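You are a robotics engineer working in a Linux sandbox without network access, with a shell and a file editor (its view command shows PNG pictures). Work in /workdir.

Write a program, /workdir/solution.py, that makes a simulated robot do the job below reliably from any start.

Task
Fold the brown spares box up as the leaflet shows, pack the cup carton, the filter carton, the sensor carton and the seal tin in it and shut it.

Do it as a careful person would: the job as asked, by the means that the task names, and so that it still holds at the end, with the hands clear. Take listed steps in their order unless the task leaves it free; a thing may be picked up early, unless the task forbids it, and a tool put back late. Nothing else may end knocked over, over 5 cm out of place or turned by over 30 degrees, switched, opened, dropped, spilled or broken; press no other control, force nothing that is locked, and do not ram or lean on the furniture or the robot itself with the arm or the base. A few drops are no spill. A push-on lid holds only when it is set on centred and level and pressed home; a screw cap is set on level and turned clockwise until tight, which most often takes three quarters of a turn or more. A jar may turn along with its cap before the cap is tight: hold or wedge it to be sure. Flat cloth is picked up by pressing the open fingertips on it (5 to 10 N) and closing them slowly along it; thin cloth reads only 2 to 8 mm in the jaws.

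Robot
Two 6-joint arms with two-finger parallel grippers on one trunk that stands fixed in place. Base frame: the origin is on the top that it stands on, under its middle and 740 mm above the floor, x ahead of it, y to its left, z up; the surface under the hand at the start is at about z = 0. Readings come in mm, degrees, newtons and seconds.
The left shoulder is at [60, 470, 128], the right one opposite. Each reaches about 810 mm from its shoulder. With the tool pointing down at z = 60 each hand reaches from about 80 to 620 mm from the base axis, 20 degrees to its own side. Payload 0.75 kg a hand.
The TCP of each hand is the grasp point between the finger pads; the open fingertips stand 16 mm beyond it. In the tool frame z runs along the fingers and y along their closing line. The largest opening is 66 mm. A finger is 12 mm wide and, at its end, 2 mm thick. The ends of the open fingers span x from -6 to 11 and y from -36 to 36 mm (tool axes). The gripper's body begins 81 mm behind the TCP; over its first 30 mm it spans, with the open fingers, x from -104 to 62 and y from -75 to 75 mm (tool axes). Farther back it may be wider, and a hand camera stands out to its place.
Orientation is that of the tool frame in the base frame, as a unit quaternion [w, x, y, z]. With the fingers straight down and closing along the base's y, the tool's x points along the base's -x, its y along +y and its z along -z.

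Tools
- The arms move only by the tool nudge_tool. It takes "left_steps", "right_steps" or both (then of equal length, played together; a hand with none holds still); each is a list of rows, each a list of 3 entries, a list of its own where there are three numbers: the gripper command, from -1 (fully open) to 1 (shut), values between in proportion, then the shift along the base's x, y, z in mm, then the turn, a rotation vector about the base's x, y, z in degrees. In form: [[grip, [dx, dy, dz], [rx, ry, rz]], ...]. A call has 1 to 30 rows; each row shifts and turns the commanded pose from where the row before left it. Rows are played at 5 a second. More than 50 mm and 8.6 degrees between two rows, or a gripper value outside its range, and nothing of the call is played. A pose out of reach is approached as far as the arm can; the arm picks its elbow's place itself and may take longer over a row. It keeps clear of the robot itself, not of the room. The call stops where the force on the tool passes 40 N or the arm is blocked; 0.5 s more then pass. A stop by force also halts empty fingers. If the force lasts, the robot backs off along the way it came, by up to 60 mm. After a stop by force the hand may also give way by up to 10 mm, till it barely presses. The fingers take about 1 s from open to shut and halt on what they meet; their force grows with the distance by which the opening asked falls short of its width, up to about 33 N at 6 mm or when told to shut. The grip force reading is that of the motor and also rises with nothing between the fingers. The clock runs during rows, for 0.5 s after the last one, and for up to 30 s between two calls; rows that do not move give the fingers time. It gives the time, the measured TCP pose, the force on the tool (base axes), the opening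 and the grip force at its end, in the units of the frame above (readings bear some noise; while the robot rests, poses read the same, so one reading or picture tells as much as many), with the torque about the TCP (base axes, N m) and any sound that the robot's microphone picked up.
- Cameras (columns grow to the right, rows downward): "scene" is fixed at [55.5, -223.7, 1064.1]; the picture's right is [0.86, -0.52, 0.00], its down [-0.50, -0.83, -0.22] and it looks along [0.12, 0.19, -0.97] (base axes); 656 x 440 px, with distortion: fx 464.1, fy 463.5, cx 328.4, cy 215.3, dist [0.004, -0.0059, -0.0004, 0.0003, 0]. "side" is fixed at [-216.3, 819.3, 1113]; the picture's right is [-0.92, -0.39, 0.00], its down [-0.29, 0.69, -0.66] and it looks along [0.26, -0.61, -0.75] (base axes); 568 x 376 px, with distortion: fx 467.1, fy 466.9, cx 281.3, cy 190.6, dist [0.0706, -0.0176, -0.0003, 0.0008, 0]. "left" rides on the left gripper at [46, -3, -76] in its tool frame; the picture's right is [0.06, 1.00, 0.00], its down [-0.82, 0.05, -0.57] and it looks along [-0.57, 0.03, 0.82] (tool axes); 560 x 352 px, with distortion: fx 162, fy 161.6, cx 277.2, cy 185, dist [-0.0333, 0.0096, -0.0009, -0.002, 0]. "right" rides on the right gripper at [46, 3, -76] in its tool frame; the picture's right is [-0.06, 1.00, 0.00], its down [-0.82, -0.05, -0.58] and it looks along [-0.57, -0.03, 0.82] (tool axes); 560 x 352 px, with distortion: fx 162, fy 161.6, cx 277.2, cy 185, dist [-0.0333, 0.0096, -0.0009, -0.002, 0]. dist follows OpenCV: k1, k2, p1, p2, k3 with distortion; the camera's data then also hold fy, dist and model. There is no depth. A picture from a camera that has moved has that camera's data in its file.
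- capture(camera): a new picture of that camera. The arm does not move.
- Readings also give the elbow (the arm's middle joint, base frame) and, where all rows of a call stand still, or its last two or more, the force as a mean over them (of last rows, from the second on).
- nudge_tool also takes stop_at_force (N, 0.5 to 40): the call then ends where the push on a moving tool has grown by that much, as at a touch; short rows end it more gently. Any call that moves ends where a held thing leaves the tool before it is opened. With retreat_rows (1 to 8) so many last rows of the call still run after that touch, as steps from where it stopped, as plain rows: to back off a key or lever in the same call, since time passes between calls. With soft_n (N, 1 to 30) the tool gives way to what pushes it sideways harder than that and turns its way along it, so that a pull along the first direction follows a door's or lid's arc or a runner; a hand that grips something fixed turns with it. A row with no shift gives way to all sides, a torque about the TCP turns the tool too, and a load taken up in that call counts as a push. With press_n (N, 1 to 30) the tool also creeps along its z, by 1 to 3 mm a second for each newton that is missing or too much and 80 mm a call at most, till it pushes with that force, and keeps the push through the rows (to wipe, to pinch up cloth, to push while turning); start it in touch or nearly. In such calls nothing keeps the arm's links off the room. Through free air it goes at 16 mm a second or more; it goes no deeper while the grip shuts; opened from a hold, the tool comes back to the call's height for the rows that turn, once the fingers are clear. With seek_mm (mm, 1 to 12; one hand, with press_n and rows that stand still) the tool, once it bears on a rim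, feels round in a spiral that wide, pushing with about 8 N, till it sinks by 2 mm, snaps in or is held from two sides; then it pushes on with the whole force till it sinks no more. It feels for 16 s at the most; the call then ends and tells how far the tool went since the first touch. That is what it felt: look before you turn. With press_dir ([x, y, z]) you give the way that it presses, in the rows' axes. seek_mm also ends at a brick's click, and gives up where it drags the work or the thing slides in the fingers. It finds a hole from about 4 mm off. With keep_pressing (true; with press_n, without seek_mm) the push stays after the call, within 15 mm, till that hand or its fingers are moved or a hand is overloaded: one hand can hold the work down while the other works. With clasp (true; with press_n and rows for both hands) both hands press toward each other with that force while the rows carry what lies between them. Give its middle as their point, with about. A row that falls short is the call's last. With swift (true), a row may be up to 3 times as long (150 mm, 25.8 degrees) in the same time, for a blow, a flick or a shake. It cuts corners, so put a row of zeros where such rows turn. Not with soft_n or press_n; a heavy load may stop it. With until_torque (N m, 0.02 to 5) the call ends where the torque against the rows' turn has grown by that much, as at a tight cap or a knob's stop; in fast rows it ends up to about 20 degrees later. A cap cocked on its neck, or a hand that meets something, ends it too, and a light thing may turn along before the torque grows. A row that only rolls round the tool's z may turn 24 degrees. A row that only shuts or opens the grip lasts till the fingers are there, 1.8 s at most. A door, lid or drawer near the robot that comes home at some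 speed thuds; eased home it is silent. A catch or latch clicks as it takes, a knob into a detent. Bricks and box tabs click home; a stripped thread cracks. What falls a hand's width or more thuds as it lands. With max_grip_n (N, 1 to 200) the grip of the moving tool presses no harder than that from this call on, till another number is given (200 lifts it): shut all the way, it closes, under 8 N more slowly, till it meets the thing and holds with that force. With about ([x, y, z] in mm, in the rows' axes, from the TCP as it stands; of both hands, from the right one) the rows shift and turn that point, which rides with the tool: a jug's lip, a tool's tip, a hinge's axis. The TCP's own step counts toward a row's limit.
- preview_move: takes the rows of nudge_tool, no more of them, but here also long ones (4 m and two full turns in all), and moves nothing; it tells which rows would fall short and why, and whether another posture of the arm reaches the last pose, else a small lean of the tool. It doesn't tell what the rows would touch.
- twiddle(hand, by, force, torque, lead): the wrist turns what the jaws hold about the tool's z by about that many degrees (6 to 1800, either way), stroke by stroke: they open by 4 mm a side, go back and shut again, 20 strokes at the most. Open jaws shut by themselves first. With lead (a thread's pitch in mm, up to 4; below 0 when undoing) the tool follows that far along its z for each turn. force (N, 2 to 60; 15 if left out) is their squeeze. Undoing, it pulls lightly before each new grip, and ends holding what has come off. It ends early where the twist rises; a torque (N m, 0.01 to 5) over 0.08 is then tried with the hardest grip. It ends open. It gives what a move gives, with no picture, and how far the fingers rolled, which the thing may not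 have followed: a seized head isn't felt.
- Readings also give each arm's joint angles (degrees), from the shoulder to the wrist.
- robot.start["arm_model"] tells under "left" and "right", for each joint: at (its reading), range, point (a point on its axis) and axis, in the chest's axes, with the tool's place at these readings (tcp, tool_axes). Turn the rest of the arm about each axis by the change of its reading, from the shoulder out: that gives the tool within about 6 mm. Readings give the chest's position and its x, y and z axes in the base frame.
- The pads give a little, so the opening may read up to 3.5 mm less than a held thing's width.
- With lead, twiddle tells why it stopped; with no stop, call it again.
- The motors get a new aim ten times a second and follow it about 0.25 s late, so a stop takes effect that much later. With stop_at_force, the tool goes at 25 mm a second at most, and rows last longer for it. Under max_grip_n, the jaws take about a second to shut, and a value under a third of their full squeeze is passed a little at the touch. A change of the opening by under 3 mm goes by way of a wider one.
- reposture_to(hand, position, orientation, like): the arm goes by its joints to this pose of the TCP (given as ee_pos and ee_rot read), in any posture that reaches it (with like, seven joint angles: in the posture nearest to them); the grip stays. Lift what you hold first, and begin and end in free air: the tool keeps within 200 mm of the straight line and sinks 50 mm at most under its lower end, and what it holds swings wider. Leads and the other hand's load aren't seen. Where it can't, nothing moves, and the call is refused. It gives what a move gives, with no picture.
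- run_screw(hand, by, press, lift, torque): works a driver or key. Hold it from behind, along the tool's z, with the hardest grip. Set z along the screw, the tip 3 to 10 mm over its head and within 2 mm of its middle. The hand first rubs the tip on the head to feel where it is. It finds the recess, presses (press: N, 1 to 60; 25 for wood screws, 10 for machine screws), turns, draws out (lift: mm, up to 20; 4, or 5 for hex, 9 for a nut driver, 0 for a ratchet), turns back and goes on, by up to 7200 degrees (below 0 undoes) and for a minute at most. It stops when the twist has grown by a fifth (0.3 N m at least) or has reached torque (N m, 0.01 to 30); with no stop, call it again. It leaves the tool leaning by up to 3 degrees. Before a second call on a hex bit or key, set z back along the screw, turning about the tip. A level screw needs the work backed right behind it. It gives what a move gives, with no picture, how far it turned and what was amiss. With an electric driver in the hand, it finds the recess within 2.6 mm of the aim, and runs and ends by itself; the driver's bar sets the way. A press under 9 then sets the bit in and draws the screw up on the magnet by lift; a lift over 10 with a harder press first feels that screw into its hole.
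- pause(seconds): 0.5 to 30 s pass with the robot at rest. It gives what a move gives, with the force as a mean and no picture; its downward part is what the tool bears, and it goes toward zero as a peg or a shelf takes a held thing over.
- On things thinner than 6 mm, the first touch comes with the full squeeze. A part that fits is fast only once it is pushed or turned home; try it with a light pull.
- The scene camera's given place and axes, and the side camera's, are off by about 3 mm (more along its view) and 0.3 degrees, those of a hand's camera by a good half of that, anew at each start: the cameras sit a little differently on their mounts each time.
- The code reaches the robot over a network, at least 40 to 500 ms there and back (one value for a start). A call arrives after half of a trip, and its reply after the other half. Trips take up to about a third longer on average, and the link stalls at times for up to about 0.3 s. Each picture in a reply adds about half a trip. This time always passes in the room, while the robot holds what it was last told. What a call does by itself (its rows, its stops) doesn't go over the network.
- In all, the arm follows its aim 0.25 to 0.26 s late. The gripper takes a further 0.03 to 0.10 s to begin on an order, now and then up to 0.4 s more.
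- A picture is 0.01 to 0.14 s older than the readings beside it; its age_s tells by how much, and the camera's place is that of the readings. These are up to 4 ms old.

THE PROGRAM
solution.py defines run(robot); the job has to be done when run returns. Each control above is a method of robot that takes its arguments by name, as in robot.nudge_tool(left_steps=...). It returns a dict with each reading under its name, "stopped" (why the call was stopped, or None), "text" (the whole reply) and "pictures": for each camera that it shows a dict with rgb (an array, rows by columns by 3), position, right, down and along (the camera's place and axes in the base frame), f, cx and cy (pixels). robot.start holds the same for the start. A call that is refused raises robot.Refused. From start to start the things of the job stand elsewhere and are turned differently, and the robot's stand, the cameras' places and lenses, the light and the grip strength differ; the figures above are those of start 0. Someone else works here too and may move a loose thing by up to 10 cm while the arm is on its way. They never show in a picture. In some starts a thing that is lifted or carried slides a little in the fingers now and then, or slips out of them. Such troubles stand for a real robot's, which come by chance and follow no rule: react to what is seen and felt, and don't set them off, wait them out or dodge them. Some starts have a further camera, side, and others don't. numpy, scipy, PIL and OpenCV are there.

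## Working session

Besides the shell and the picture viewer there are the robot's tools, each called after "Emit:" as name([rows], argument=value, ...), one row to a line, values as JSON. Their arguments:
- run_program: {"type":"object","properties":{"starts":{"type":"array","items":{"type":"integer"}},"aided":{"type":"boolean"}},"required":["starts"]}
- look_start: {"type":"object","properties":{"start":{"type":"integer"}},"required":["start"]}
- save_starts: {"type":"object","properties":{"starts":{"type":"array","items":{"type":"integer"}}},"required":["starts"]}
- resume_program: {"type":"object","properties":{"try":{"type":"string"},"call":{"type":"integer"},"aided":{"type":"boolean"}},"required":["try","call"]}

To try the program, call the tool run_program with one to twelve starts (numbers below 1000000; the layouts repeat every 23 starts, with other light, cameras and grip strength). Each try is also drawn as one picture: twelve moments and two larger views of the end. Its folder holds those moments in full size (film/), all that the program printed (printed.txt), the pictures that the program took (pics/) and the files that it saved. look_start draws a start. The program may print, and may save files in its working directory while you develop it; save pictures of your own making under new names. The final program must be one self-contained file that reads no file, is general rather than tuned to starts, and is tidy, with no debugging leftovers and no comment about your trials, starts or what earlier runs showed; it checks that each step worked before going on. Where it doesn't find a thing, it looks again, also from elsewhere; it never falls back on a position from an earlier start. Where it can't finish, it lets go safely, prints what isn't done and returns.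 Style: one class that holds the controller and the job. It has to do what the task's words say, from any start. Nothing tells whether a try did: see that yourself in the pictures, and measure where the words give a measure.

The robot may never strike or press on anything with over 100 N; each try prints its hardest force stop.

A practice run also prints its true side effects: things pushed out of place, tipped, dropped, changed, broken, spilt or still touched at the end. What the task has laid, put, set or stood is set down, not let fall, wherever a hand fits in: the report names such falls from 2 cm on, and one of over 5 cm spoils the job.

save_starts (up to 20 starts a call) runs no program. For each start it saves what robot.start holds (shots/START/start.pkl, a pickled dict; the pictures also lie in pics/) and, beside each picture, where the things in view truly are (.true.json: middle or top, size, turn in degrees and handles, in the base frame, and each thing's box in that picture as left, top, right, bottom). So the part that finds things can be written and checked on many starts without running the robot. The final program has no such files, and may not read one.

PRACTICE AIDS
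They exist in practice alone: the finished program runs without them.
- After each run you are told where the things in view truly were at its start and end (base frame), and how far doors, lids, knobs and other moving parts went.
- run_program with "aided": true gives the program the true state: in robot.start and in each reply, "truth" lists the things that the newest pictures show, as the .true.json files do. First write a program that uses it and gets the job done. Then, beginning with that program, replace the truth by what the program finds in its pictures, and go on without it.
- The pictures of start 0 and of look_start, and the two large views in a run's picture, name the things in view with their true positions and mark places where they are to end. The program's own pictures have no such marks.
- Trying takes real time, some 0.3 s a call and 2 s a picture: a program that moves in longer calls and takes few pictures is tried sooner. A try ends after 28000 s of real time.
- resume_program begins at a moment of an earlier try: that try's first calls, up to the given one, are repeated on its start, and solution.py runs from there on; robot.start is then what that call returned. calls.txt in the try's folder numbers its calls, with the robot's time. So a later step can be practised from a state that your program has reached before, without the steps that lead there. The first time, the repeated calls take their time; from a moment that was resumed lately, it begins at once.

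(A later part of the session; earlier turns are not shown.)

Emit:
run_program(starts=[134,135,136,137,138,139,140,141], aided=true)

```text
start 134: the program ran to its end; ended at 852 s after 451 calls; force stops 4, the hardest at 40 N; side effects: none; picture: runs/050_start134/film.png
truly, at the start (base frame, mm): brown spares box middle [146.0, -144.0, 2.0], turned -165.0 degrees; cup carton middle [134.0, 312.0, 15.0], turned -42.0 degrees; brown spares box inside top [146.0, -146.0, 3.0], turned -165.0 degrees; filter carton middle [195.0, 250.0, 14.0], turned -51.0 degrees; sensor carton middle [72.0, 254.0, 14.0], turned -49.0 degrees; seal tin middle [132.0, 190.0, 14.0], turned -46.0 degrees; brown spares box lid flap middle [217.0, -407.0, 2.0], turned to 0.0 degrees (shut 90.0, open 0.0); brown spares box left lid wing middle [301.0, -298.0, 2.0], turned to 0.0 degrees (shut 90.0, open 0.0); brown spares box lid middle [194.0, -324.0, 2.0], turned to 0.0 degrees (shut 90.0, open 0.0); brown spares box left back ear middle [287.0, -205.0, 2.0], turned to 0.0 degrees (shut 90.0, open 0.0); spares tray middle [132.0, 252.0, 6.0], turned -46.0 degrees; brown spares box back wall middle [171.0, -237.0, 2.0], turned to -0.0 degrees (shut 90.0, open 0.0); brown spares box right lid wing middle [89.0, -355.0, 2.0], turned to 0.0 degrees (shut 90.0, open 0.0); brown spares box left side middle [262.0, -113.0, 2.0], turned to 0.0 degrees (shut 90.0, open 0.0); brown spares box right back ear middle [54.0, -267.0, 2.0], turned to 0.0 degrees (shut 90.0, open 0.0)
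truly, at the end (base frame, mm): brown spares box middle [209.0, -98.0, 2.0], turned 178.0 degrees; cup carton middle [134.0, 312.0, 15.0], turned -42.0 degrees; brown spares box inside top [209.0, -100.0, 3.0], turned 178.0 degrees; filter carton middle [195.0, 250.0, 14.0], turned -51.0 degrees; sensor carton middle [72.0, 254.0, 14.0], turned -49.0 degrees; seal tin middle [132.0, 190.0, 14.0], turned -46.0 degrees; brown spares box left lid wing middle [312.0, -292.0, 2.0], turned to 0.2 degrees (shut 90.0, open 0.0); brown spares box left back ear middle [278.0, -174.0, 28.0], turned to 80.1 degrees (shut 90.0, open 0.0); brown spares box lid flap middle [199.0, -371.0, 2.0], turned to 0.5 degrees (shut 90.0, open 0.0); brown spares box lid middle [202.0, -285.0, 2.0], turned to 0.2 degrees (shut 90.0, open 0.0); brown spares box left side middle [308.0, -102.0, 26.0], turned to 84.2 degrees (shut 90.0, open 0.0); brown spares box back wall middle [205.0, -194.0, 2.0], turned to -0.2 degrees (shut 90.0, open 0.0); spares tray middle [132.0, 252.0, 6.0], turned -46.0 degrees; brown spares box right back ear middle [134.0, -169.0, 28.0], turned to 80.0 degrees (shut 90.0, open 0.0); brown spares box right lid wing middle [92.0, -283.0, 2.0], turned to 0.3 degrees (shut 90.0, open 0.0); brown spares box left front ear middle [281.0, -29.0, 28.0], turned to 82.9 degrees (shut 90.0, open 0.0)
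truly, parts that move: brown spares box lid flap turns from 90 (shut) to 0 (open) degrees: 0 at the start, 0 to 0.5 on the way, 0.5 at the end; brown spares box left lid wing turns from 90 (shut) to 0 (open) degrees: 0 at the start, 0 to 0.3 on the way, 0.2 at the end; brown spares box lid turns from 90 (shut) to 0 (open) degrees: 0 at the start, -1.5 to 0.5 on the way, 0.2 at the end; brown spares box left back ear turns from 90 (shut) to 0 (open) degrees: 0 at the start, -16.5 to 138.2 on the way, 80.1 at the end; brown spares box back wall turns from 90 (shut) to 0 (open) degrees: -0 at the start, -2.4 to 2.2 on the way, -0.2 at the end; brown spares box right lid wing turns from 90 (shut) to 0 (open) degrees: 0 at the start, 0 to 0.3 on the way, 0.3 at the end; brown spares box left side turns from 90 (shut) to 0 (open) degrees: 0 at the start, -0.1 to 142 on the way, 84.2 at the end; brown spares box right back ear turns from 90 (shut) to 0 (open) degrees: 0 at the start, -18.1 to 137.9 on the way, 80 at the end
Stopped, because stopped in row 15 (left hand): the force on the tool passed its limit at 40 N (the readings are from after the stop); the commanded pose is now the measured one. Not done: fold and lock the front wall; raise the back wall; square the back wall; fold a wing in; fold a wing in; fold the flap; pack the cup carton; pack the filter carton; pack the sensor carton; pack the seal tin; shut the lid.

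start 135: the program ran to its end; ended at 1045 s after 477 calls; force stops 0; side effects: cup carton was let fall 5 cm into its place; picture: runs/050_start135/film.png
truly, at the start (base frame, mm): brown spares box middle [135.0, 146.0, 2.0], turned -3.0 degrees; cup carton middle [259.0, -284.0, 15.0], turned -176.0 degrees; brown spares box inside top [135.0, 148.0, 3.0], turned -3.0 degrees; filter carton middle [172.0, -286.0, 14.0], turned 175.0 degrees; sensor carton middle [259.0, -199.0, 14.0], turned 177.0 degrees; seal tin middle [172.0, -199.0, 14.0], turned -180.0 degrees; brown spares box right front ear middle [250.0, 43.0, 2.0], turned to -0.0 degrees (shut 90.0, open 0.0); brown spares box right side middle [255.0, 141.0, 2.0], turned to 0.0 degrees (shut 90.0, open 0.0); brown spares box wall top middle [129.0, 23.0, 2.0], turned to -0.0 degrees (shut 90.0, open 0.0); brown spares box inner wall middle [128.0, -3.0, 2.0], turned to 0.0 degrees (shut 90.0, open 0.0); brown spares box front wall middle [130.0, 51.0, 2.0], turned to -0.0 degrees (shut 90.0, open 0.0); leaflet middle [494.0, 149.0, 133.0], turned -99.0 degrees; brown spares box right back ear middle [260.0, 236.0, 2.0], turned to 0.0 degrees (shut 90.0, open 0.0); spares tray middle [216.0, -241.0, 6.0], turned -180.0 degrees; brown spares box back wall middle [139.0, 242.0, 2.0], turned to -0.0 degrees (shut 90.0, open 0.0); brown spares box left front ear middle [10.0, 55.0, 2.0], turned to -0.0 degrees (shut 90.0, open 0.0)
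truly, at the end (base frame, mm): brown spares box middle [171.0, 190.0, 2.0], turned 4.0 degrees; cup carton middle [228.0, 109.0, 19.0], turned -176.0 degrees; brown spares box inside top [171.0, 192.0, 3.0], turned 4.0 degrees; filter carton middle [172.0, -286.0, 14.0], turned 175.0 degrees; sensor carton middle [258.0, -200.0, 14.0], turned 177.0 degrees; seal tin middle [171.0, -199.0, 14.0], turned -180.0 degrees; brown spares box right lid wing middle [252.0, 333.0, 96.0], turned to 98.5 degrees (shut 90.0, open 0.0); brown spares box lid flap middle [160.0, 371.0, 155.0], turned to 61.1 degrees (shut 90.0, open 0.0); brown spares box lid middle [162.0, 340.0, 83.0], turned to 17.8 degrees (shut 90.0, open 0.0); leaflet middle [494.0, 149.0, 133.0], turned -99.0 degrees; brown spares box right back ear middle [236.0, 265.0, 26.0], turned to 85.2 degrees (shut 90.0, open 0.0); brown spares box right side middle [267.0, 196.0, 26.0], turned to 89.7 degrees (shut 90.0, open 0.0); spares tray middle [216.0, -242.0, 6.0], turned -180.0 degrees; brown spares box back wall middle [165.0, 281.0, 16.0], turned to 35.9 degrees (shut 90.0, open 0.0); brown spares box left lid wing middle [72.0, 322.0, 96.0], turned to 96.1 degrees (shut 90.0, open 0.0); brown spares box wall top middle [175.0, 122.0, 50.0], turned to 82.4 degrees (shut 90.0, open 0.0)
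truly, parts that move: brown spares box right front ear turns from 90 (shut) to 0 (open) degrees: -0 at the start, -19.3 to 137.1 on the way, 89.6 at the end; brown spares box right side turns from 90 (shut) to 0 (open) degrees: 0 at the start, 0 to 143.1 on the way, 89.7 at the end; brown spares box wall top turns from 90 (shut) to 0 (open) degrees: -0 at the start, -0.1 to 98.5 on the way, 82.4 at the end; brown spares box inner wall turns from 90 (shut) to 0 (open) degrees: 0 at the start, 0 to 107.6 on the way, 96.7 at the end; brown spares box front wall turns from 90 (shut) to 0 (open) degrees: -0 at the start, -0 to 90.7 on the way, 89.5 at the end; brown spares box right back ear turns from 90 (shut) to 0 (open) degrees: 0 at the start, -19.3 to 138.8 on the way, 85.2 at the end; brown spares box back wall turns from 90 (shut) to 0 (open) degrees: -0 at the start, -1.2 to 87.8 on the way, 35.9 at the end; brown spares box left front ear turns from 90 (shut) to 0 (open) degrees: -0 at the start, -18.7 to 137.9 on the way, 89.6 at the end
Stopped, because the right hand has no room for its work. Not done: pack the cup carton; pack the filter carton; pack the sensor carton; pack the seal tin; shut the lid.

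start 136: the program ran to its end; ended at 1217 s after 612 calls; force stops 0; side effects: sb cup was dropped, not set down; sb sensor was dropped, not set down; sb seals was dropped, not set down; cup carton was let fall 5 cm into its place; sensor carton was let fall 6 cm into its place; seal tin was let fall 6 cm into its place; picture: runs/050_start136/film.png
truly, at the start (base frame, mm): brown spares box middle [205.0, 77.0, 2.0], turned -1.0 degrees; cup carton middle [273.0, -243.0, 15.0], turned -143.0 degrees; brown spares box inside top [205.0, 78.0, 3.0], turned -1.0 degrees; filter carton middle [200.0, -291.0, 14.0], turned -152.0 degrees; sensor carton middle [227.0, -172.0, 14.0], turned -150.0 degrees; seal tin middle [153.0, -218.0, 14.0], turned -147.0 degrees; brown spares box right front ear middle [324.0, -22.0, 2.0], turned to -0.0 degrees (shut 90.0, open 0.0); brown spares box right side middle [326.0, 75.0, 2.0], turned to 0.0 degrees (shut 90.0, open 0.0); brown spares box front wall middle [204.0, -19.0, 2.0], turned to -0.0 degrees (shut 90.0, open 0.0); brown spares box wall top middle [203.0, -46.0, 2.0], turned to -0.0 degrees (shut 90.0, open 0.0); brown spares box inner wall middle [203.0, -73.0, 2.0], turned to 0.0 degrees (shut 90.0, open 0.0); brown spares box right back ear middle [327.0, 170.0, 2.0], turned to 0.0 degrees (shut 90.0, open 0.0); leaflet middle [488.0, 151.0, 133.0], turned -77.0 degrees; brown spares box back wall middle [206.0, 173.0, 2.0], turned to -0.0 degrees (shut 90.0, open 0.0); brown spares box left front ear middle [83.0, -19.0, 2.0], turned to -0.0 degrees (shut 90.0, open 0.0); brown spares box left side middle [84.0, 78.0, 2.0], turned to 0.0 degrees (shut 90.0, open 0.0)
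truly, at the end (base frame, mm): brown spares box middle [184.0, -3.0, 2.0], turned 4.0 degrees; brown spares box inside top [184.0, -2.0, 3.0], turned 4.0 degrees; leaflet middle [488.0, 151.0, 133.0], turned -77.0 degrees; spares tray middle [214.0, -231.0, 6.0], turned -148.0 degrees; brown spares box wall top middle [189.0, -72.0, 50.0], turned to 80.9 degrees (shut 90.0, open 0.0); brown spares box front wall middle [189.0, -75.0, 26.0], turned to 89.5 degrees (shut 90.0, open 0.0); brown spares box lid flap middle [188.0, -63.0, 26.0], turned to 85.7 degrees (shut 90.0, open 0.0); brown spares box back wall middle [180.0, 69.0, 26.0], turned to 87.5 degrees (shut 90.0, open 0.0)
truly, parts that move: brown spares box right front ear turns from 90 (shut) to 0 (open) degrees: -0 at the start, -13.9 to 137.2 on the way, 89.6 at the end; brown spares box right side turns from 90 (shut) to 0 (open) degrees: 0 at the start, -0.1 to 141.2 on the way, 89.6 at the end; brown spares box front wall turns from 90 (shut) to 0 (open) degrees: -0 at the start, -0.5 to 90.7 on the way, 89.5 at the end; brown spares box wall top turns from 90 (shut) to 0 (open) degrees: -0 at the start, -0.2 to 98.7 on the way, 80.9 at the end; brown spares box inner wall turns from 90 (shut) to 0 (open) degrees: 0 at the start, 0 to 109 on the way, 98.2 at the end; brown spares box right back ear turns from 90 (shut) to 0 (open) degrees: 0 at the start, -13.9 to 138.5 on the way, 90 at the end; brown spares box back wall turns from 90 (shut) to 0 (open) degrees: -0 at the start, -1.2 to 90.5 on the way, 87.5 at the end; brown spares box left front ear turns from 90 (shut) to 0 (open) degrees: -0 at the start, -14.3 to 138.1 on the way, 89.9 at the end

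start 137: the program ran to its end; ended at 1223 s after 690 calls; force stops 3, the hardest at 46 N; side effects: sb tray was pushed out of place; sb sensor was dropped, not set down; sensor carton was let fall 6 cm into its place; picture: runs/050_start137/film.png
truly, at the start (base frame, mm): brown spares box middle [174.0, 99.0, 2.0], turned -21.0 degrees; cup carton middle [139.0, -197.0, 15.0], turned 27.0 degrees; brown spares box inside top [175.0, 101.0, 3.0], turned -21.0 degrees; filter carton middle [219.0, -163.0, 14.0], turned 18.0 degrees; sensor carton middle [171.0, -276.0, 14.0], turned 20.0 degrees; seal tin middle [252.0, -243.0, 14.0], turned 23.0 degrees; brown spares box right front ear middle [252.0, -35.0, 2.0], turned to -0.0 degrees (shut 90.0, open 0.0); brown spares box right side middle [287.0, 56.0, 2.0], turned to 0.0 degrees (shut 90.0, open 0.0); brown spares box front wall middle [140.0, 10.0, 2.0], turned to -0.0 degrees (shut 90.0, open 0.0); brown spares box right back ear middle [320.0, 145.0, 2.0], turned to 0.0 degrees (shut 90.0, open 0.0); brown spares box wall top middle [130.0, -16.0, 2.0], turned to -0.0 degrees (shut 90.0, open 0.0); leaflet middle [490.0, 124.0, 133.0], turned -85.0 degrees; brown spares box inner wall middle [121.0, -41.0, 2.0], turned to 0.0 degrees (shut 90.0, open 0.0); brown spares box back wall middle [208.0, 189.0, 2.0], turned to -0.0 degrees (shut 90.0, open 0.0); spares tray middle [195.0, -220.0, 6.0], turned 23.0 degrees; brown spares box right lid wing middle [344.0, 237.0, 2.0], turned to 0.0 degrees (shut 90.0, open 0.0)
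truly, at the end (base frame, mm): brown spares box middle [168.0, -37.0, 2.0], turned -6.0 degrees; brown spares box inside top [168.0, -35.0, 3.0], turned -6.0 degrees; brown spares box lid flap middle [192.0, 206.0, 90.0], turned to 50.3 degrees (shut 90.0, open 0.0); leaflet middle [490.0, 124.0, 133.0], turned -85.0 degrees; brown spares box right lid wing middle [275.0, 126.0, 61.0], turned to 93.8 degrees (shut 90.0, open 0.0); brown spares box lid middle [185.0, 140.0, 43.0], turned to 6.8 degrees (shut 90.0, open 0.0); brown spares box wall top middle [161.0, -105.0, 50.0], turned to 88.4 degrees (shut 90.0, open 0.0); brown spares box left lid wing middle [96.0, 144.0, 61.0], turned to 99.5 degrees (shut 90.0, open 0.0); brown spares box front wall middle [160.0, -108.0, 26.0], turned to 89.4 degrees (shut 90.0, open 0.0); brown spares box inner wall middle [161.0, -101.0, 26.0], turned to 90.7 degrees (shut 90.0, open 0.0)
truly, parts that move: brown spares box right front ear turns from 90 (shut) to 0 (open) degrees: -0 at the start, -27.3 to 137.3 on the way, 89.6 at the end; brown spares box right side turns from 90 (shut) to 0 (open) degrees: 0 at the start, 0 to 146 on the way, 89.1 at the end; brown spares box front wall turns from 90 (shut) to 0 (open) degrees: -0 at the start, -0.1 to 90.7 on the way, 89.4 at the end; brown spares box right back ear turns from 90 (shut) to 0 (open) degrees: 0 at the start, -27.3 to 136 on the way, 79.7 at the end; brown spares box wall top turns from 90 (shut) to 0 (open) degrees: -0 at the start, -0.1 to 98.7 on the way, 88.4 at the end; brown spares box inner wall turns from 90 (shut) to 0 (open) degrees: 0 at the start, 0 to 109.4 on the way, 90.7 at the end; brown spares box back wall turns from 90 (shut) to 0 (open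) degrees: -0 at the start, -1.2 to 90.9 on the way, 17.5 at the end; brown spares box right lid wing turns from 90 (shut) to 0 (open) degrees: 0 at the start, 0 to 164 on the way, 93.8 at the end
Stopped, because the right hand has no room for its work. Not done: shut the lid.

start 138: the program ran to its end; ended at 1739 s after 781 calls; force stops 0; side effects: sb filter was dropped, not set down; filter carton was let fall 6 cm into its place; picture: runs/050_start138/film.png
truly, at the start (base frame, mm): brown spares box middle [159.0, 139.0, 2.0], turned 18.0 degrees; cup carton middle [87.0, -313.0, 15.0], turned 79.0 degrees; brown spares box inside top [158.0, 140.0, 3.0], turned 18.0 degrees; filter carton middle [108.0, -228.0, 14.0], turned 70.0 degrees; sensor carton middle [169.0, -335.0, 14.0], turned 72.0 degrees; seal tin middle [192.0, -251.0, 14.0], turned 75.0 degrees; brown spares box inner wall middle [204.0, -4.0, 2.0], turned to 0.0 degrees (shut 90.0, open 0.0); brown spares box right front ear middle [303.0, 82.0, 2.0], turned to -0.0 degrees (shut 90.0, open 0.0); brown spares box wall top middle [196.0, 21.0, 2.0], turned to -0.0 degrees (shut 90.0, open 0.0); brown spares box front wall middle [188.0, 47.0, 2.0], turned to -0.0 degrees (shut 90.0, open 0.0); leaflet middle [486.0, 77.0, 133.0], turned -90.0 degrees; brown spares box right side middle [274.0, 175.0, 2.0], turned to 0.0 degrees (shut 90.0, open 0.0); brown spares box left front ear middle [73.0, 9.0, 2.0], turned to -0.0 degrees (shut 90.0, open 0.0); spares tray middle [139.0, -282.0, 6.0], turned 75.0 degrees; brown spares box left side middle [44.0, 102.0, 2.0], turned to 0.0 degrees (shut 90.0, open 0.0); brown spares box right back ear middle [245.0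, 266.0, 2.0], turned to 0.0 degrees (shut 90.0, open 0.0)
truly, at the end (base frame, mm): brown spares box middle [192.0, 1.0, 2.0], turned 4.0 degrees; cup carton middle [225.0, 32.0, 14.0], turned -178.0 degrees; brown spares box inside top [192.0, 3.0, 3.0], turned 4.0 degrees; filter carton middle [219.0, -98.0, 27.0], turned -45.0 degrees; sensor carton middle [175.0, -336.0, 14.0], turned 73.0 degrees; seal tin middle [198.0, -252.0, 14.0], turned 76.0 degrees; brown spares box lid flap middle [181.0, 182.0, 156.0], turned to 60.7 degrees (shut 90.0, open 0.0); brown spares box right lid wing middle [272.0, 143.0, 98.0], turned to 99.0 degrees (shut 90.0, open 0.0); brown spares box lid middle [183.0, 150.0, 85.0], turned to 13.3 degrees (shut 90.0, open 0.0); leaflet middle [486.0, 77.0, 133.0], turned -90.0 degrees; spares tray middle [145.0, -284.0, 6.0], turned 76.0 degrees; brown spares box right back ear middle [257.0, 76.0, 26.0], turned to 85.3 degrees (shut 90.0, open 0.0); brown spares box right front ear middle [264.0, -62.0, 26.0], turned to 89.6 degrees (shut 90.0, open 0.0); brown spares box left lid wing middle [95.0, 132.0, 98.0], turned to 99.1 degrees (shut 90.0, open 0.0); brown spares box wall top middle [197.0, -67.0, 50.0], turned to 85.1 degrees (shut 90.0, open 0.0); brown spares box back wall middle [186.0, 91.0, 17.0], turned to 39.7 degrees (shut 90.0, open 0.0)
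truly, parts that move: brown spares box inner wall turns from 90 (shut) to 0 (open) degrees: 0 at the start, -0.2 to 108.3 on the way, 94 at the end; brown spares box right front ear turns from 90 (shut) to 0 (open) degrees: -0 at the start, -27.2 to 137 on the way, 89.6 at the end; brown spares box wall top turns from 90 (shut) to 0 (open) degrees: -0 at the start, -0.3 to 98 on the way, 85.1 at the end; brown spares box front wall turns from 90 (shut) to 0 (open) degrees: -0 at the start, -0.9 to 90.7 on the way, 89.4 at the end; brown spares box right side turns from 90 (shut) to 0 (open) degrees: 0 at the start, 0 to 145.9 on the way, 89.4 at the end; brown spares box left front ear turns from 90 (shut) to 0 (open) degrees: -0 at the start, -24.1 to 137.2 on the way, 89.6 at the end; brown spares box left side turns from 90 (shut) to 0 (open) degrees: 0 at the start, -0.1 to 144.8 on the way, 88.9 at the end; brown spares box right back ear turns from 90 (shut) to 0 (open) degrees: 0 at the start, -27.2 to 139.4 on the way, 85.3 at the end
Stopped, because the filter carton is not where it was seen. Not done: pack the filter carton; pack the sensor carton; pack the seal tin; shut the lid.

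start 139: the program ran to its end; ended at 1295 s after 633 calls; force stops 0; side effects: sb seals was dropped, not set down; seal tin was let fall 7 cm into its place; picture: runs/050_start139/film.png
truly, at the start (base frame, mm): brown spares box middle [163.0, 87.0, 2.0], turned 0.0 degrees; cup carton middle [127.0, -287.0, 15.0], turned -174.0 degrees; brown spares box inside top [163.0, 88.0, 3.0], turned 0.0 degrees; filter carton middle [40.0, -291.0, 14.0], turned 177.0 degrees; sensor carton middle [124.0, -202.0, 14.0], turned 179.0 degrees; seal tin middle [37.0, -204.0, 14.0], turned -178.0 degrees; brown spares box right front ear middle [284.0, -11.0, 2.0], turned to -0.0 degrees (shut 90.0, open 0.0); brown spares box right side middle [284.0, 87.0, 2.0], turned to 0.0 degrees (shut 90.0, open 0.0); leaflet middle [471.0, 80.0, 133.0], turned -73.0 degrees; brown spares box front wall middle [163.0, -9.0, 2.0], turned to -0.0 degrees (shut 90.0, open 0.0); brown spares box wall top middle [163.0, -36.0, 2.0], turned to -0.0 degrees (shut 90.0, open 0.0); brown spares box inner wall middle [163.0, -63.0, 2.0], turned to 0.0 degrees (shut 90.0, open 0.0); brown spares box right back ear middle [283.0, 182.0, 2.0], turned to 0.0 degrees (shut 90.0, open 0.0); brown spares box back wall middle [163.0, 182.0, 2.0], turned to -0.0 degrees (shut 90.0, open 0.0); brown spares box left front ear middle [43.0, -11.0, 2.0], turned to -0.0 degrees (shut 90.0, open 0.0); brown spares box left side middle [42.0, 87.0, 2.0], turned to 0.0 degrees (shut 90.0, open 0.0)
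truly, at the end (base frame, mm): brown spares box middle [191.0, -13.0, 2.0], turned 4.0 degrees; brown spares box inside top [191.0, -11.0, 3.0], turned 4.0 degrees; leaflet middle [471.0, 80.0, 133.0], turned -73.0 degrees; brown spares box wall top middle [196.0, -81.0, 50.0], turned to 85.4 degrees (shut 90.0, open 0.0); brown spares box front wall middle [197.0, -85.0, 26.0], turned to 89.4 degrees (shut 90.0, open 0.0); brown spares box right back ear middle [255.0, 61.0, 26.0], turned to 89.4 degrees (shut 90.0, open 0.0); brown spares box inner wall middle [196.0, -78.0, 27.0], turned to 93.8 degrees (shut 90.0, open 0.0); brown spares box lid flap middle [196.0, -73.0, 28.0], turned to 86.3 degrees (shut 90.0, open 0.0); spares tray middle [85.0, -243.0, 6.0], turned -177.0 degrees; brown spares box right side middle [288.0, -6.0, 26.0], turned to 89.6 degrees (shut 90.0, open 0.0)
truly, parts that move: brown spares box right front ear turns from 90 (shut) to 0 (open) degrees: -0 at the start, -16.4 to 138.2 on the way, 89.6 at the end; brown spares box right side turns from 90 (shut) to 0 (open) degrees: 0 at the start, -0.1 to 142 on the way, 89.6 at the end; brown spares box front wall turns from 90 (shut) to 0 (open) degrees: -0 at the start, -0.5 to 90.7 on the way, 89.4 at the end; brown spares box wall top turns from 90 (shut) to 0 (open) degrees: -0 at the start, -0.1 to 98.5 on the way, 85.4 at the end; brown spares box inner wall turns from 90 (shut) to 0 (open) degrees: 0 at the start, 0 to 109.5 on the way, 93.8 at the end; brown spares box right back ear turns from 90 (shut) to 0 (open) degrees: 0 at the start, -16.3 to 138.8 on the way, 89.4 at the end; brown spares box back wall turns from 90 (shut) to 0 (open) degrees: -0 at the start, -1.2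 to 90.6 on the way, 87.4 at the end; brown spares box left front ear turns from 90 (shut) to 0 (open) degrees: -0 at the start, -18 to 138.8 on the way, 89.6 at the end

start 140: the program ran to its end; ended at 1388 s after 711 calls; force stops 0; side effects: sb tray tipped; sb tray on the floor; sb tray was pushed out of place; picture: runs/050_start140/film.png
truly, at the start (base frame, mm): brown spares box middle [179.0, -135.0, 2.0], turned -145.0 degrees; cup carton middle [260.0, 365.0, 15.0], turned -74.0 degrees; brown spares box inside top [180.0, -136.0, 3.0], turned -145.0 degrees; filter carton middle [280.0, 280.0, 14.0], turned -83.0 degrees; sensor carton middle [177.0, 347.0, 14.0], turned -81.0 degrees; seal tin middle [194.0, 261.0, 14.0], turned -78.0 degrees; brown spares box lid flap middle [337.0, -357.0, 2.0], turned to 0.0 degrees (shut 90.0, open 0.0); brown spares box lid middle [287.0, -286.0, 2.0], turned to -0.0 degrees (shut 90.0, open 0.0); brown spares box right lid wing middle [199.0, -353.0, 2.0], turned to 0.0 degrees (shut 90.0, open 0.0); brown spares box left lid wing middle [379.0, -225.0, 2.0], turned to 0.0 degrees (shut 90.0, open 0.0); spares tray middle [227.0, 314.0, 6.0], turned -78.0 degrees; brown spares box back wall middle [235.0, -213.0, 2.0], turned to -0.0 degrees (shut 90.0, open 0.0); brown spares box right back ear middle [136.0, -282.0, 2.0], turned to 0.0 degrees (shut 90.0, open 0.0); brown spares box left back ear middle [333.0, -142.0, 2.0], turned to 0.0 degrees (shut 90.0, open 0.0)
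truly, at the end (base frame, mm): brown spares box middle [197.0, 6.0, 2.0], turned 178.0 degrees; brown spares box inside top [197.0, 4.0, 3.0], turned 178.0 degrees; brown spares box wall top middle [200.0, 75.0, 50.0], turned to 79.5 degrees (shut 90.0, open 0.0); brown spares box front wall middle [200.0, 78.0, 26.0], turned to 89.5 degrees (shut 90.0, open 0.0); brown spares box inner wall middle [200.0, 71.0, 27.0], turned to 99.5 degrees (shut 90.0, open 0.0); brown spares box lid flap middle [199.0, 66.0, 25.0], turned to 85.4 degrees (shut 90.0, open 0.0); brown spares box back wall middle [194.0, -66.0, 26.0], turned to 87.5 degrees (shut 90.0, open 0.0)
truly, parts that move: brown spares box lid flap turns from 90 (shut) to 0 (open) degrees: 0 at the start, -18.2 to 120.4 on the way, 85.4 at the end; brown spares box lid turns from 90 (shut) to 0 (open) degrees: -0 at the start, -0.2 to 94.4 on the way, 94.4 at the end; brown spares box right lid wing turns from 90 (shut) to 0 (open) degrees: 0 at the start, -0.4 to 164.4 on the way, 95.4 at the end; brown spares box left lid wing turns from 90 (shut) to 0 (open) degrees: 0 at the start, 0 to 166.3 on the way, 97.2 at the end; brown spares box back wall turns from 90 (shut) to 0 (open) degrees: -0 at the start, -2 to 90.5 on the way, 87.5 at the end; brown spares box right back ear turns from 90 (shut) to 0 (open) degrees: 0 at the start, -28.7 to 137.2 on the way, 90 at the end; brown spares box left back ear turns from 90 (shut) to 0 (open) degrees: 0 at the start, -21.6 to 138.4 on the way, 89.4 at the end; brown spares box left side turns from 90 (shut) to 0 (open) degrees: 0 at the start, -0.1 to 143.8 on the way, 89.7 at the end

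start 141: the program ran to its end; ended at 1208 s after 644 calls; force stops 0; side effects: sb cup was dropped, not set down; sb sensor was dropped, not set down; sb seals was dropped, not set down; cup carton was let fall 5 cm into its place; sensor carton was let fall 7 cm into its place; seal tin was let fall 6 cm into its place; picture: runs/050_start141/film.png
truly, at the start (base frame, mm): brown spares box middle [184.0, 133.0, 2.0], turned 27.0 degrees; cup carton middle [120.0, -290.0, 15.0], turned 148.0 degrees; brown spares box inside top [183.0, 135.0, 3.0], turned 27.0 degrees; filter carton middle [49.0, -239.0, 14.0], turned 139.0 degrees; sensor carton middle [170.0, -221.0, 14.0], turned 141.0 degrees; seal tin middle [101.0, -169.0, 14.0], turned 144.0 degrees; brown spares box right lid wing middle [197.0, 352.0, 2.0], turned to 0.0 degrees (shut 90.0, open 0.0); brown spares box right back ear middle [248.0, 273.0, 2.0], turned to 0.0 degrees (shut 90.0, open 0.0); brown spares box right side middle [292.0, 188.0, 2.0], turned to 0.0 degrees (shut 90.0, open 0.0); spares tray middle [111.0, -230.0, 6.0], turned 144.0 degrees; leaflet middle [486.0, 111.0, 133.0], turned -78.0 degrees; brown spares box lid middle [100.0, 300.0, 2.0], turned to 0.0 degrees (shut 90.0, open 0.0); brown spares box lid flap middle [61.0, 376.0, 2.0], turned to 0.0 degrees (shut 90.0, open 0.0); brown spares box back wall middle [141.0, 219.0, 2.0], turned to -0.0 degrees (shut 90.0, open 0.0); brown spares box right front ear middle [336.0, 101.0, 2.0], turned to -0.0 degrees (shut 90.0, open 0.0)
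truly, at the end (base frame, mm): brown spares box middle [193.0, -6.0, 2.0], turned 3.0 degrees; brown spares box inside top [192.0, -4.0, 3.0], turned 3.0 degrees; leaflet middle [487.0, 111.0, 133.0], turned -78.0 degrees; brown spares box right back ear middle [259.0, 66.0, 25.0], turned to 89.4 degrees (shut 90.0, open 0.0); brown spares box wall top middle [196.0, -74.0, 50.0], turned to 81.3 degrees (shut 90.0, open 0.0); spares tray middle [109.0, -229.0, 6.0], turned 144.0 degrees; brown spares box front wall middle [196.0, -77.0, 26.0], turned to 89.5 degrees (shut 90.0, open 0.0); brown spares box lid flap middle [195.0, -66.0, 28.0], turned to 86.3 degrees (shut 90.0, open 0.0); brown spares box back wall middle [189.0, 67.0, 26.0], turned to 87.4 degrees (shut 90.0, open 0.0); brown spares box right lid wing middle [282.0, 3.0, 31.0], turned to 98.6 degrees (shut 90.0, open 0.0)
truly, parts that move: brown spares box right lid wing turns from 90 (shut) to 0 (open) degrees: 0 at the start, 0 to 165.6 on the way, 98.6 at the end; brown spares box right back ear turns from 90 (shut) to 0 (open) degrees: 0 at the start, -16.9 to 137.7 on the way, 89.4 at the end; brown spares box right side turns from 90 (shut) to 0 (open) degrees: 0 at the start, -0.1 to 142.2 on the way, 90.3 at the end; brown spares box lid turns from 90 (shut) to 0 (open) degrees: 0 at the start, -0.2 to 93.4 on the way, 93.4 at the end; brown spares box lid flap turns from 90 (shut) to 0 (open) degrees: 0 at the start, -23.1 to 125.3 on the way, 86.3 at the end; brown spares box back wall turns from 90 (shut) to 0 (open) degrees: -0 at the start, -1.2 to 90.5 on the way, 87.4 at the end; brown spares box right front ear turns from 90 (shut) to 0 (open) degrees: -0 at the start, -16.9 to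 137.6 on the way, 89.6 at the end; brown spares box left back ear turns from 90 (shut) to 0 (open) degrees: 0 at the start, -22.5 to 138 on the way, 89.3 at the end
```

```bash
cd /workdir; for d in runs/050_*; do echo == $d; grep "TROUBLE\|CRASH\|STOP.*force\|DROP" $d/out.txt | grep -v "test drop" | cut -c1-175 | sed 's/stopped in row//; s/the force on the tool passed its limit/force/; s/(the readings are.*stop)//'; done
```

```text
== runs/050_start134
[222] TROUBLE the left hand does not hold the folded front wall
[267] STOP  15 (left hand): force at 40 N (the readings are from after the [('fold_front', 20), ('lock_front', 7), ('move', 4)]
[267] TROUBLE  15 (left hand): force at 40 N ; the commanded pose is now the measured one
[326] STOP  15 (left hand): force at 40 N (the readings are from after the [('fold_front', 20), ('lock_front', 7), ('move', 4)]
[326] TROUBLE  15 (left hand): force at 40 N ; the commanded pose is now the measured one
[385] STOP  15 (left hand): force at 40 N (the readings are from after the [('fold_front', 20), ('lock_front', 7), ('move', 4)]
[385] TROUBLE  15 (left hand): force at 40 N ; the commanded pose is now the measured one
[444] STOP  15 (left hand): force at 40 N (the readings are from after the [('fold_front', 20), ('lock_front', 7), ('move', 4)]
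[444] TROUBLE  15 (left hand): force at 40 N ; the commanded pose is now the measured one
== runs/050_start135
[391] DROP cup carton -77 lies [ 44. -98.  19.] tilt 90
[452] TROUBLE the cup carton does not lie in its place
[455] TROUBLE  22 (right hand): the arm was blocked; the commanded pose is now the measured one
[464] TROUBLE the right hand has no room for its work
[473] TROUBLE the right hand has no room for its work
== runs/050_start136
[350] TROUBLE  1 (left hand): the held thing left the tool; the commanded pose is now the measured one
[425] DROP cup carton -6 lies [40. -7. 14.] tilt 0
[462] DROP filter carton -103 lies [ -23. -110.   10.] tilt 0
[500] DROP sensor carton -21 lies [ 30. -23.  13.] tilt 0
[538] DROP seal tin -33 lies [-43. -43.  13.] tilt 0
== runs/050_start137
[387] DROP cup carton -71 lies [ -2. -89.  19.] tilt 90
[423] STOP  3 (right hand): force at 46 N (the readings are from after the [('pack', 19), ('carry', 4), ('move', 4)]
[423] TROUBLE  3 (right hand): force at 46 N ; the commanded pose is now the measured one
[463] DROP filter carton -66 lies [  17. -114.   20.] tilt 160
[504] DROP sensor carton -21 lies [ 41. -25.  13.] tilt 0
[555] DROP seal tin -103 lies [ -82. -115.   10.] tilt 0
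[618] STOP  10 (left hand): force at 40 N (the readings are from after the [('shut', 22), ('approach', 11), ('travel', 35)]
[618] TROUBLE  10 (left hand): force at 40 N ; the commanded pose is now the measured one
[646] STOP  3 (left hand): force at 40 N (the readings are from after the  [('shut', 25), ('move', 4)]
[646] TROUBLE  3 (left hand): force at 40 N ; the commanded pose is now the measured one
[665] TROUBLE the box has moved
[677] TROUBLE the right hand has no room for its work
[686] TROUBLE the right hand has no room for its work
== runs/050_start138
[402] DROP cup carton -127 lies [  -1. -123.   11.] tilt 0
[440] DROP filter carton -97 lies [  18. -101.   27.] tilt 90
[533] TROUBLE the filter carton is not where it was seen
[615] TROUBLE the filter carton is not where it was seen
[695] TROUBLE the filter carton is not where it was seen
[777] TROUBLE the filter carton is not where it was seen
== runs/050_start139
[411] DROP cup carton -126 lies [ -82. -278.   15.] tilt 0
[449] DROP filter carton -74 lies [ -10. -103.   10.] tilt 180
[512] DROP sensor carton -131 lies [ -26. -129.   10.] tilt 0
[559] DROP seal tin -21 lies [-39. -26.  13.] tilt 0
== runs/050_start140
[397] DROP cup carton -50 lies [59. -7. 14.] tilt 180
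[436] DROP filter carton -86 lies [ -20. -108.   17.] tilt 90
[490] TROUBLE the filter carton does not lie in its place
[530] TROUBLE the filter carton does not lie in its place
[550] DROP sensor carton -87 lies [  31. -149.   10.] tilt 180
[587] DROP seal tin -60 lies [ -21. -181.   10.] tilt 180
== runs/050_start141
[426] DROP cup carton 4 lies [31.  0. 14.] tilt 0
[465] DROP filter carton -109 lies [ -23. -103.   10.] tilt 0
[502] DROP sensor carton -34 lies [ 37. -37.  13.] tilt 0
[553] DROP seal tin -39 lies [-36. -43.  13.] tilt 0
```

```bash
cd /workdir && sed -n '/def tip_box/,$p' src/e_fold.py
```

```text
    def tip_box(self, hand, pivot, angle):
        """Pinches a side and tips the box by it. Setting it down again leaves the hand holding it on the table."""
        def plan(closing):
            pinch = Stop(np.array([96.5, 16.0, 25.0]), lean(0, -29 * SIGN[hand], [closing, 0, 0]), 0, 0.0)
            above = pinch._replace(point=pinch.point - 55.0 * pinch.rotation[:, 2], opening=30.0)
            return [above, pinch._replace(opening=30.0), pinch, self.tipped(pinch, pivot, angle)]

        stops = self.prepare(hand, plan, [(SIGN[hand],)])
        self.move(hand, stops[1:2], 15.0, True)
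        self.move(hand, stops[2:3] * 4)
        self.check_grip(hand, "side")
        self.way_down[hand] = [stops[2], stops[2]._replace(push=(0.0, 0.0, -18.0))]
        self.move(hand, stops[3:], 8.0)
        self.check_grip(hand, "side")

    def front_plan(self, closing, u=50.0):
        """One finger lifts the front from below and rolls the inner wall over; the other then backs the front wall."""
        def at(front, over, reach, tilt, opening=None, push=(0.0, 0.0, 0.0), gap=0.0):
            inner = max(min(over / 2, 12.0), over - 96.0)
            angles = {"front": front, "rim": over - inner, "inner": inner}
            tip = self.carried("inner", Stop(np.array([u, -126.7 - reach, 0.0]), np.eye(3), 0, 0.0), angles).point
            if opening is None:
                opening = (tip[1] + 73.0 + gap) / np.cos(np.radians(tilt))
            return Stop(tip, lean(0, -tilt, [0, closing, 0]), closing, opening, push)

        under = Stop(np.array([u, -150.0, 7.0]), lean(0, -38, [0, closing, 0]), closing, 0.0)
        rising = [at(front, 22, 45.3, 38, 0.0) for front in (22, 32, 42)]
        return ([under._replace(point=under.point + [0.0, -45.0, 40.0]), under._replace(point=under.point + [0.0, -15.0, 8.0]), under]
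                + [stop._replace(point=stop.point + [0.0, 10.0, -24.0]) for stop in rising]
                + [at(55, 16, 24, 38, 0.0), at(70, 16, 31, 38, 20.0), at(84, 18, 36, 38, 50.0), at(89, 50, 37, 38, 64.0, (0, 2, -2)),
                   at(90, 85, 37, 36, None, (0, 3, -6)), at(90, 108, 37, 24, None, (0, 3, -8)),
                   at(89, 125, 37, 14, None, (0, -3, -9), 5.0), at(89, 142, 37, 6, None, (0, -6, -7), 4.0),
                   at(89, 155, 37, 0, None, (0, -6, -3), 2.0)])

    def fold_front(self):
        """Tips the blank up to get a finger under the front, then folds the front wall over the ears."""
        if self.clicks:
            return
        self.withdraw("left")
        stops = self.prepare("right", self.front_plan)
        self.tip_box("left", 292.0, -9.0)
        self.move("right", stops[1:3], 10.0, True)
        self.set_down("left")
        self.move("right", stops[3:6], 6.0)
        self.assume({name: max(self.angle(name), angle) for name, angle in (("front", 42.0), ("rim", 11.0), ("inner", 10.0), ("side+", 89.0))})
        self.look("right", doubtful=["front"])
        if self.angle("front") < 25.0:
            raise Trouble("the finger did not get under the front")
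        self.assume({"front": 52.0, "rim": 46.0, "inner": 38.0})
        for stop in stops[6:]:
            self.move("right", [stop], 6.0)
        self.relax("right")
        self.release("left", 20.0)
        self.withdraw("left")
        self.lock_front(stops[0].finger)
        self.assume({"front": 89.5, "rim": 82.0, "inner": 97.0, "side-": 89.0, "front ear+": 90.0, "front ear-": 90.0})
        self.move("right", [self.here("right", OPENING)._replace(point=self.fingertip("right") + [0.0, -25.0, 25.0])], 15.0, True)
        self.loosen(box=[6.0, 6.0, 3.0])
        self.look("right")

    def lock_front(self, closing):
        """Squeezes the foot of the inner wall to the front wall, so that its tabs slide to their slots, then strokes and presses them in."""
        def at(opening, height, push=0.0, tilt=0.0):
            point = np.array([u, outer + max(opening, 9.0) / 2, height])
            return Stop(point, lean(0, tilt, [0, closing, 0]), 0, opening, (0.0, 0.0, push))

        u, outer, _ = self.fingertip("right", -closing)
        self.move("right", [at(self.grip["right"], 7.0, -6.0)], 3.0)
        self.move("right", [at(opening, 7.0) for opening in np.arange(24.0, -1.0, -4.0).repeat(2)] + [at(0.0, 7.0)] * 3)
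        for _ in range(3):
            if self.width["right"] > 10.5:
                self.move("right", [at(0.0, 9.0, 3.0, -12.0), at(0.0, 7.0)], 3.0)
        self.check_grip("right", "folded front wall", 8.0)
        outer = self.fingertip("right", -closing)[1]
        for height, squeeze in ((7.0, 11), (24.0, 11), (16.0, 15), (24.0, 19)):
            if not self.clicks:
                if height > 7.0:
                    self.move("right", [self.here("right", 15.0)] * 2 + [at(15.0, height)], 6.0)
                self.move("right", [at(0.0, height)] * 5, max_grip_n=squeeze)
                self.move("right", [at(0.0, height - 3.5, -11.0)] * 2, 2.0)
        loose = self.here("right", 18.0)
        self.move("right", [loose] * 3 + [loose._replace(point=at(4.0, 62.0).point)] + [at(4.0, 62.0)] * 2, 8.0, max_grip_n=200)
        self.move("right", [at(4.0, 51.0)] + [at(4.0, 50.5, -10.0)] * 2 + [at(4.0, 62.0)], 3.0)
        if not self.clicks:
            raise Trouble("the tabs of the inner wall did not click")
```

```bash
cd /workdir && sed -n '/STEP 8/,/\[267\] TROUBLE/p' runs/050_start134/out.txt | cut -c1-170; python3 show.py 050_start134 196 230 | cut -c1-190
```

```text
[181] STEP 8 fold_front t 382 box [206.2  92.4  -0.1]
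[184] choose right 20.0 (1,) None
[188]   look r [-0.4 -1.5 -0.2] moved 1 cpu 0.1 dbox [ 2.2  0.4 -0.3] 
[188] choose left 20.0 (-1,) None
[192]   look l [-0.3  1.1 -2. ] moved 0 cpu 0.1 dbox [ 2.2  0.4 -0.3] 
[202]   look r [-0.  -3.9  1.6] moved 5 cpu 0.3 dbox [2.7 1.4 0.5] fe+ 79/87
[208] STOP stopped in row 5 (left hand): the held thing left the tool; the commanded pose is now the measured one [('fold_front', 16), ('move', 4)]
[222] TROUBLE the left hand does not hold the folded front wall
[231]   look moved 11 cpu 0.8 dbox [2.5 0.9 0.4] s+ 89/84 fe+ 79/83
[233]   look for cup carton scene 0.91 137 -311
[233]   look for filter carton scene 0.93 197 -249
[233]   look for sensor carton scene 0.89 74 -253
[233]   look for seal tin scene 0.9 134 -189
[234] choose right 20.0 (1,) None
[238]   look r [-3.4  0.8 -3.2] moved 1 cpu 0.1 dbox [3.  0.8 0.6] rim 77/55 inner 35/56 fe- 79/83 s+ 89/84 fe+ 79/83
[238] choose left 20.0 (-1,) None
[242]   look l [-3.3  0.2 -2.8] moved 0 cpu 0.1 dbox [2.8 0.8 0.5] rim 77/55 inner 34/56 fe- 79/83 s+ 89/84 fe+ 79/83
[252]   look r [-10.7  -3.3   1.2] moved 10 cpu 0.3 dbox [2.5 0.8 0.5] rim 75/54 inner 36/55 fe+ 79/88
[267] STOP stopped in row 15 (left hand): the force on the tool passed its limit at 40 N (the readings are from after the [('fold_front', 20), ('lock_front', 7), ('move',
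[267] TROUBLE stopped in row 15 (left hand): the force on the tool passed its limit at 40 N (the readings are from after the stop); the commanded pose is now the measured
196 fold_front7 r [51.6 -151.2 6.4] err[2 -1 -1] F[-6 -10 1] w0.0 box[206 98 0 10]
197 fold_front8.set_down4 l [97.4 18.3 23.8] err[1 2 -1] F[7 -4 19] w1.9 box[206 96 -1 0] front=18 rim=10 inner=9 back=0 s+=90
198 fold_front9 r [50.3 -125. 53.4] err[0 -2 -2] F[-6 -11 0] w0.0 box[206 96 -1 0] front=43 fe+=86
201 fold_front11.look3.capture2.wait1 box[206 96 -1 0]
203 fold_front16 r [50.2 -113.4 66.3] err[0 -2 -3] F[-6 -12 -1] w0.0 box[206 96 -1 0] front=55 fe-=82
204 fold_front16 r [49.6 -104. 73.8] err[0 -3 -4] F[-6 -13 -1] w19.3 box[206 97 -1 0] front=72 rim=6 inner=5 fe-=86 fe+=89
205 fold_front16 r [49.4 -91.4 74.7] err[-1 -1 -2] F[-6 -12 0] w49.8 box[206 97 -1 0] front=89 fe-=89
206 fold_front16 r [49.9 -68.6 58.2] err[0 -2 -3] F[-4 -16 3] w63.7 box[206 97 -1 0] front=91 rim=38 inner=13 s-=80 fe-=95 fe+=92
207 fold_front16 r [49. -53. 36.] err[-1 -2 -4] F[-3 -13 6] w55.3 box[206 97 -1 0] rim=79 s-=88 fe-=97
208 fold_front16 r [48.5 -51.6 27.9] err[-1 -1 -2] F[5 11 2] w51.2 box[206 97 -1 0] rim=97 inner=11 s-=91 fe-=93 fe+=90 STOP
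209 fold_front16 l [94.3 15.5 23.7] err[0 3 -1] F[11 -9 21] w1.9 r [48.5 -52.8 26.] err[-2 -2 -4] F[-3 -9 5] w50.5 box[206 97 -1 0] inner=14
210 fold_front16 r [48.5 -61. 15.3] err[-1 -5 -9] F[-6 -11 4] w45.7 box[206 97 -1 0] rim=99 inner=40 fe-=90
211 fold_front16 r [51.8 -65.9 7.7] err[2 -7 -12] F[-3 -4 2] w36.8 box[206 97 -1 0] inner=60 s+=91
212 fold_front16 r [51.8 -64.5 9.8] err[2 -3 -7] F[-6 -11 0] w28.6 box[205 95 0 0] front=89 inner=62
213 fold_front17.relax3 r [51.8 -63.7 8.6] err[0 1 -1] F[5 13 0] w27.7 box[205 95 0 0] rim=97
214 fold_front18.release2.relax3 l [92.5 14.9 23.4] err[0 0 0] F[2 -3 -2] w1.9 box[205 95 0 0]
215 fold_front18.release4 l [92.4 14.8 23.4] err[0 0 0] F[3 -3 1] w20.3 box[205 89 -1 3] front=86 rim=74 inner=70 back=-2
216 fold_front18.release5 l [90.2 41.7 69.4] err[-2 0 -2] F[7 -8 -3] w20.3 box[205 89 -1 3]
217 fold_front19.withdraw2.travel35 l [54.8 88.7 282.7] err[-1 2 1] F[1 0 -7] w20.3 box[205 90 -1 3] rim=63 inner=83 lid=-2
218 fold_front20.lock_front7 r [48.9 -69.8 6.1] err[-2 -1 -1] F[7 20 2] w33.8 box[203 85 0 3] inner=84
219 fold_front20.lock_front8 r [48.7 -79.5 6.2] err[-2 -2 -1] F[2 9 -2] w32.5 box[202 76 0 3] rim=57 inner=91
220 fold_front20.lock_front11 r [53. -79.3 6.1] err[2 -2 -1] F[-6 -16 1] w31.9 box[207 77 -1 3] rim=54 inner=94
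221 fold_front20.lock_front11 r [53. -78.7 6.1] err[2 -1 -1] F[-6 -16 2] w32.0 box[207 78 -1 3] inner=96
222 fold_front20.lock_front11 r [53.1 -78.5 6.] err[2 -1 -1] F[-6 -16 4] w31.5 box[208 78 -1 3] rim=52
223 back_off11.reposture5 box[208 78 -1 3]
224 back_off10.release2.relax3 r [53.1 -78.5 5.8] err[0 0 0] F[6 16 5] w31.6 box[208 78 -1 3]
225 back_off10.release4 r [53.6 -79.3 4.1] err[1 -1 -2] F[0 -1 1] w65.9 box[208 82 -1 0] front=55 rim=55 inner=57 back=0 lid=-0 s-=85 fe-=84 s+=85 fe+=84
226 back_off10.release5 r [52.7 -81. 57.2] err[0 -2 -4] F[0 0 -7] w65.9 box[208 86 -1 0] front=52
227 back_off11.reposture5 box[208 86 -1 0]
228 ack_off12.park3.withdraw2.travel35 r [181.8 -438.7 282.3] err[-1 4 -1] F[11 4 8] w65.9 box[208 86 -1 0]
229 ack_off12.park3.withdraw2.travel35 l [177.7 241.2 281.8] err[3 -5 -1] F[-1 0 2] w20.3 box[208 86 -1 0]
```

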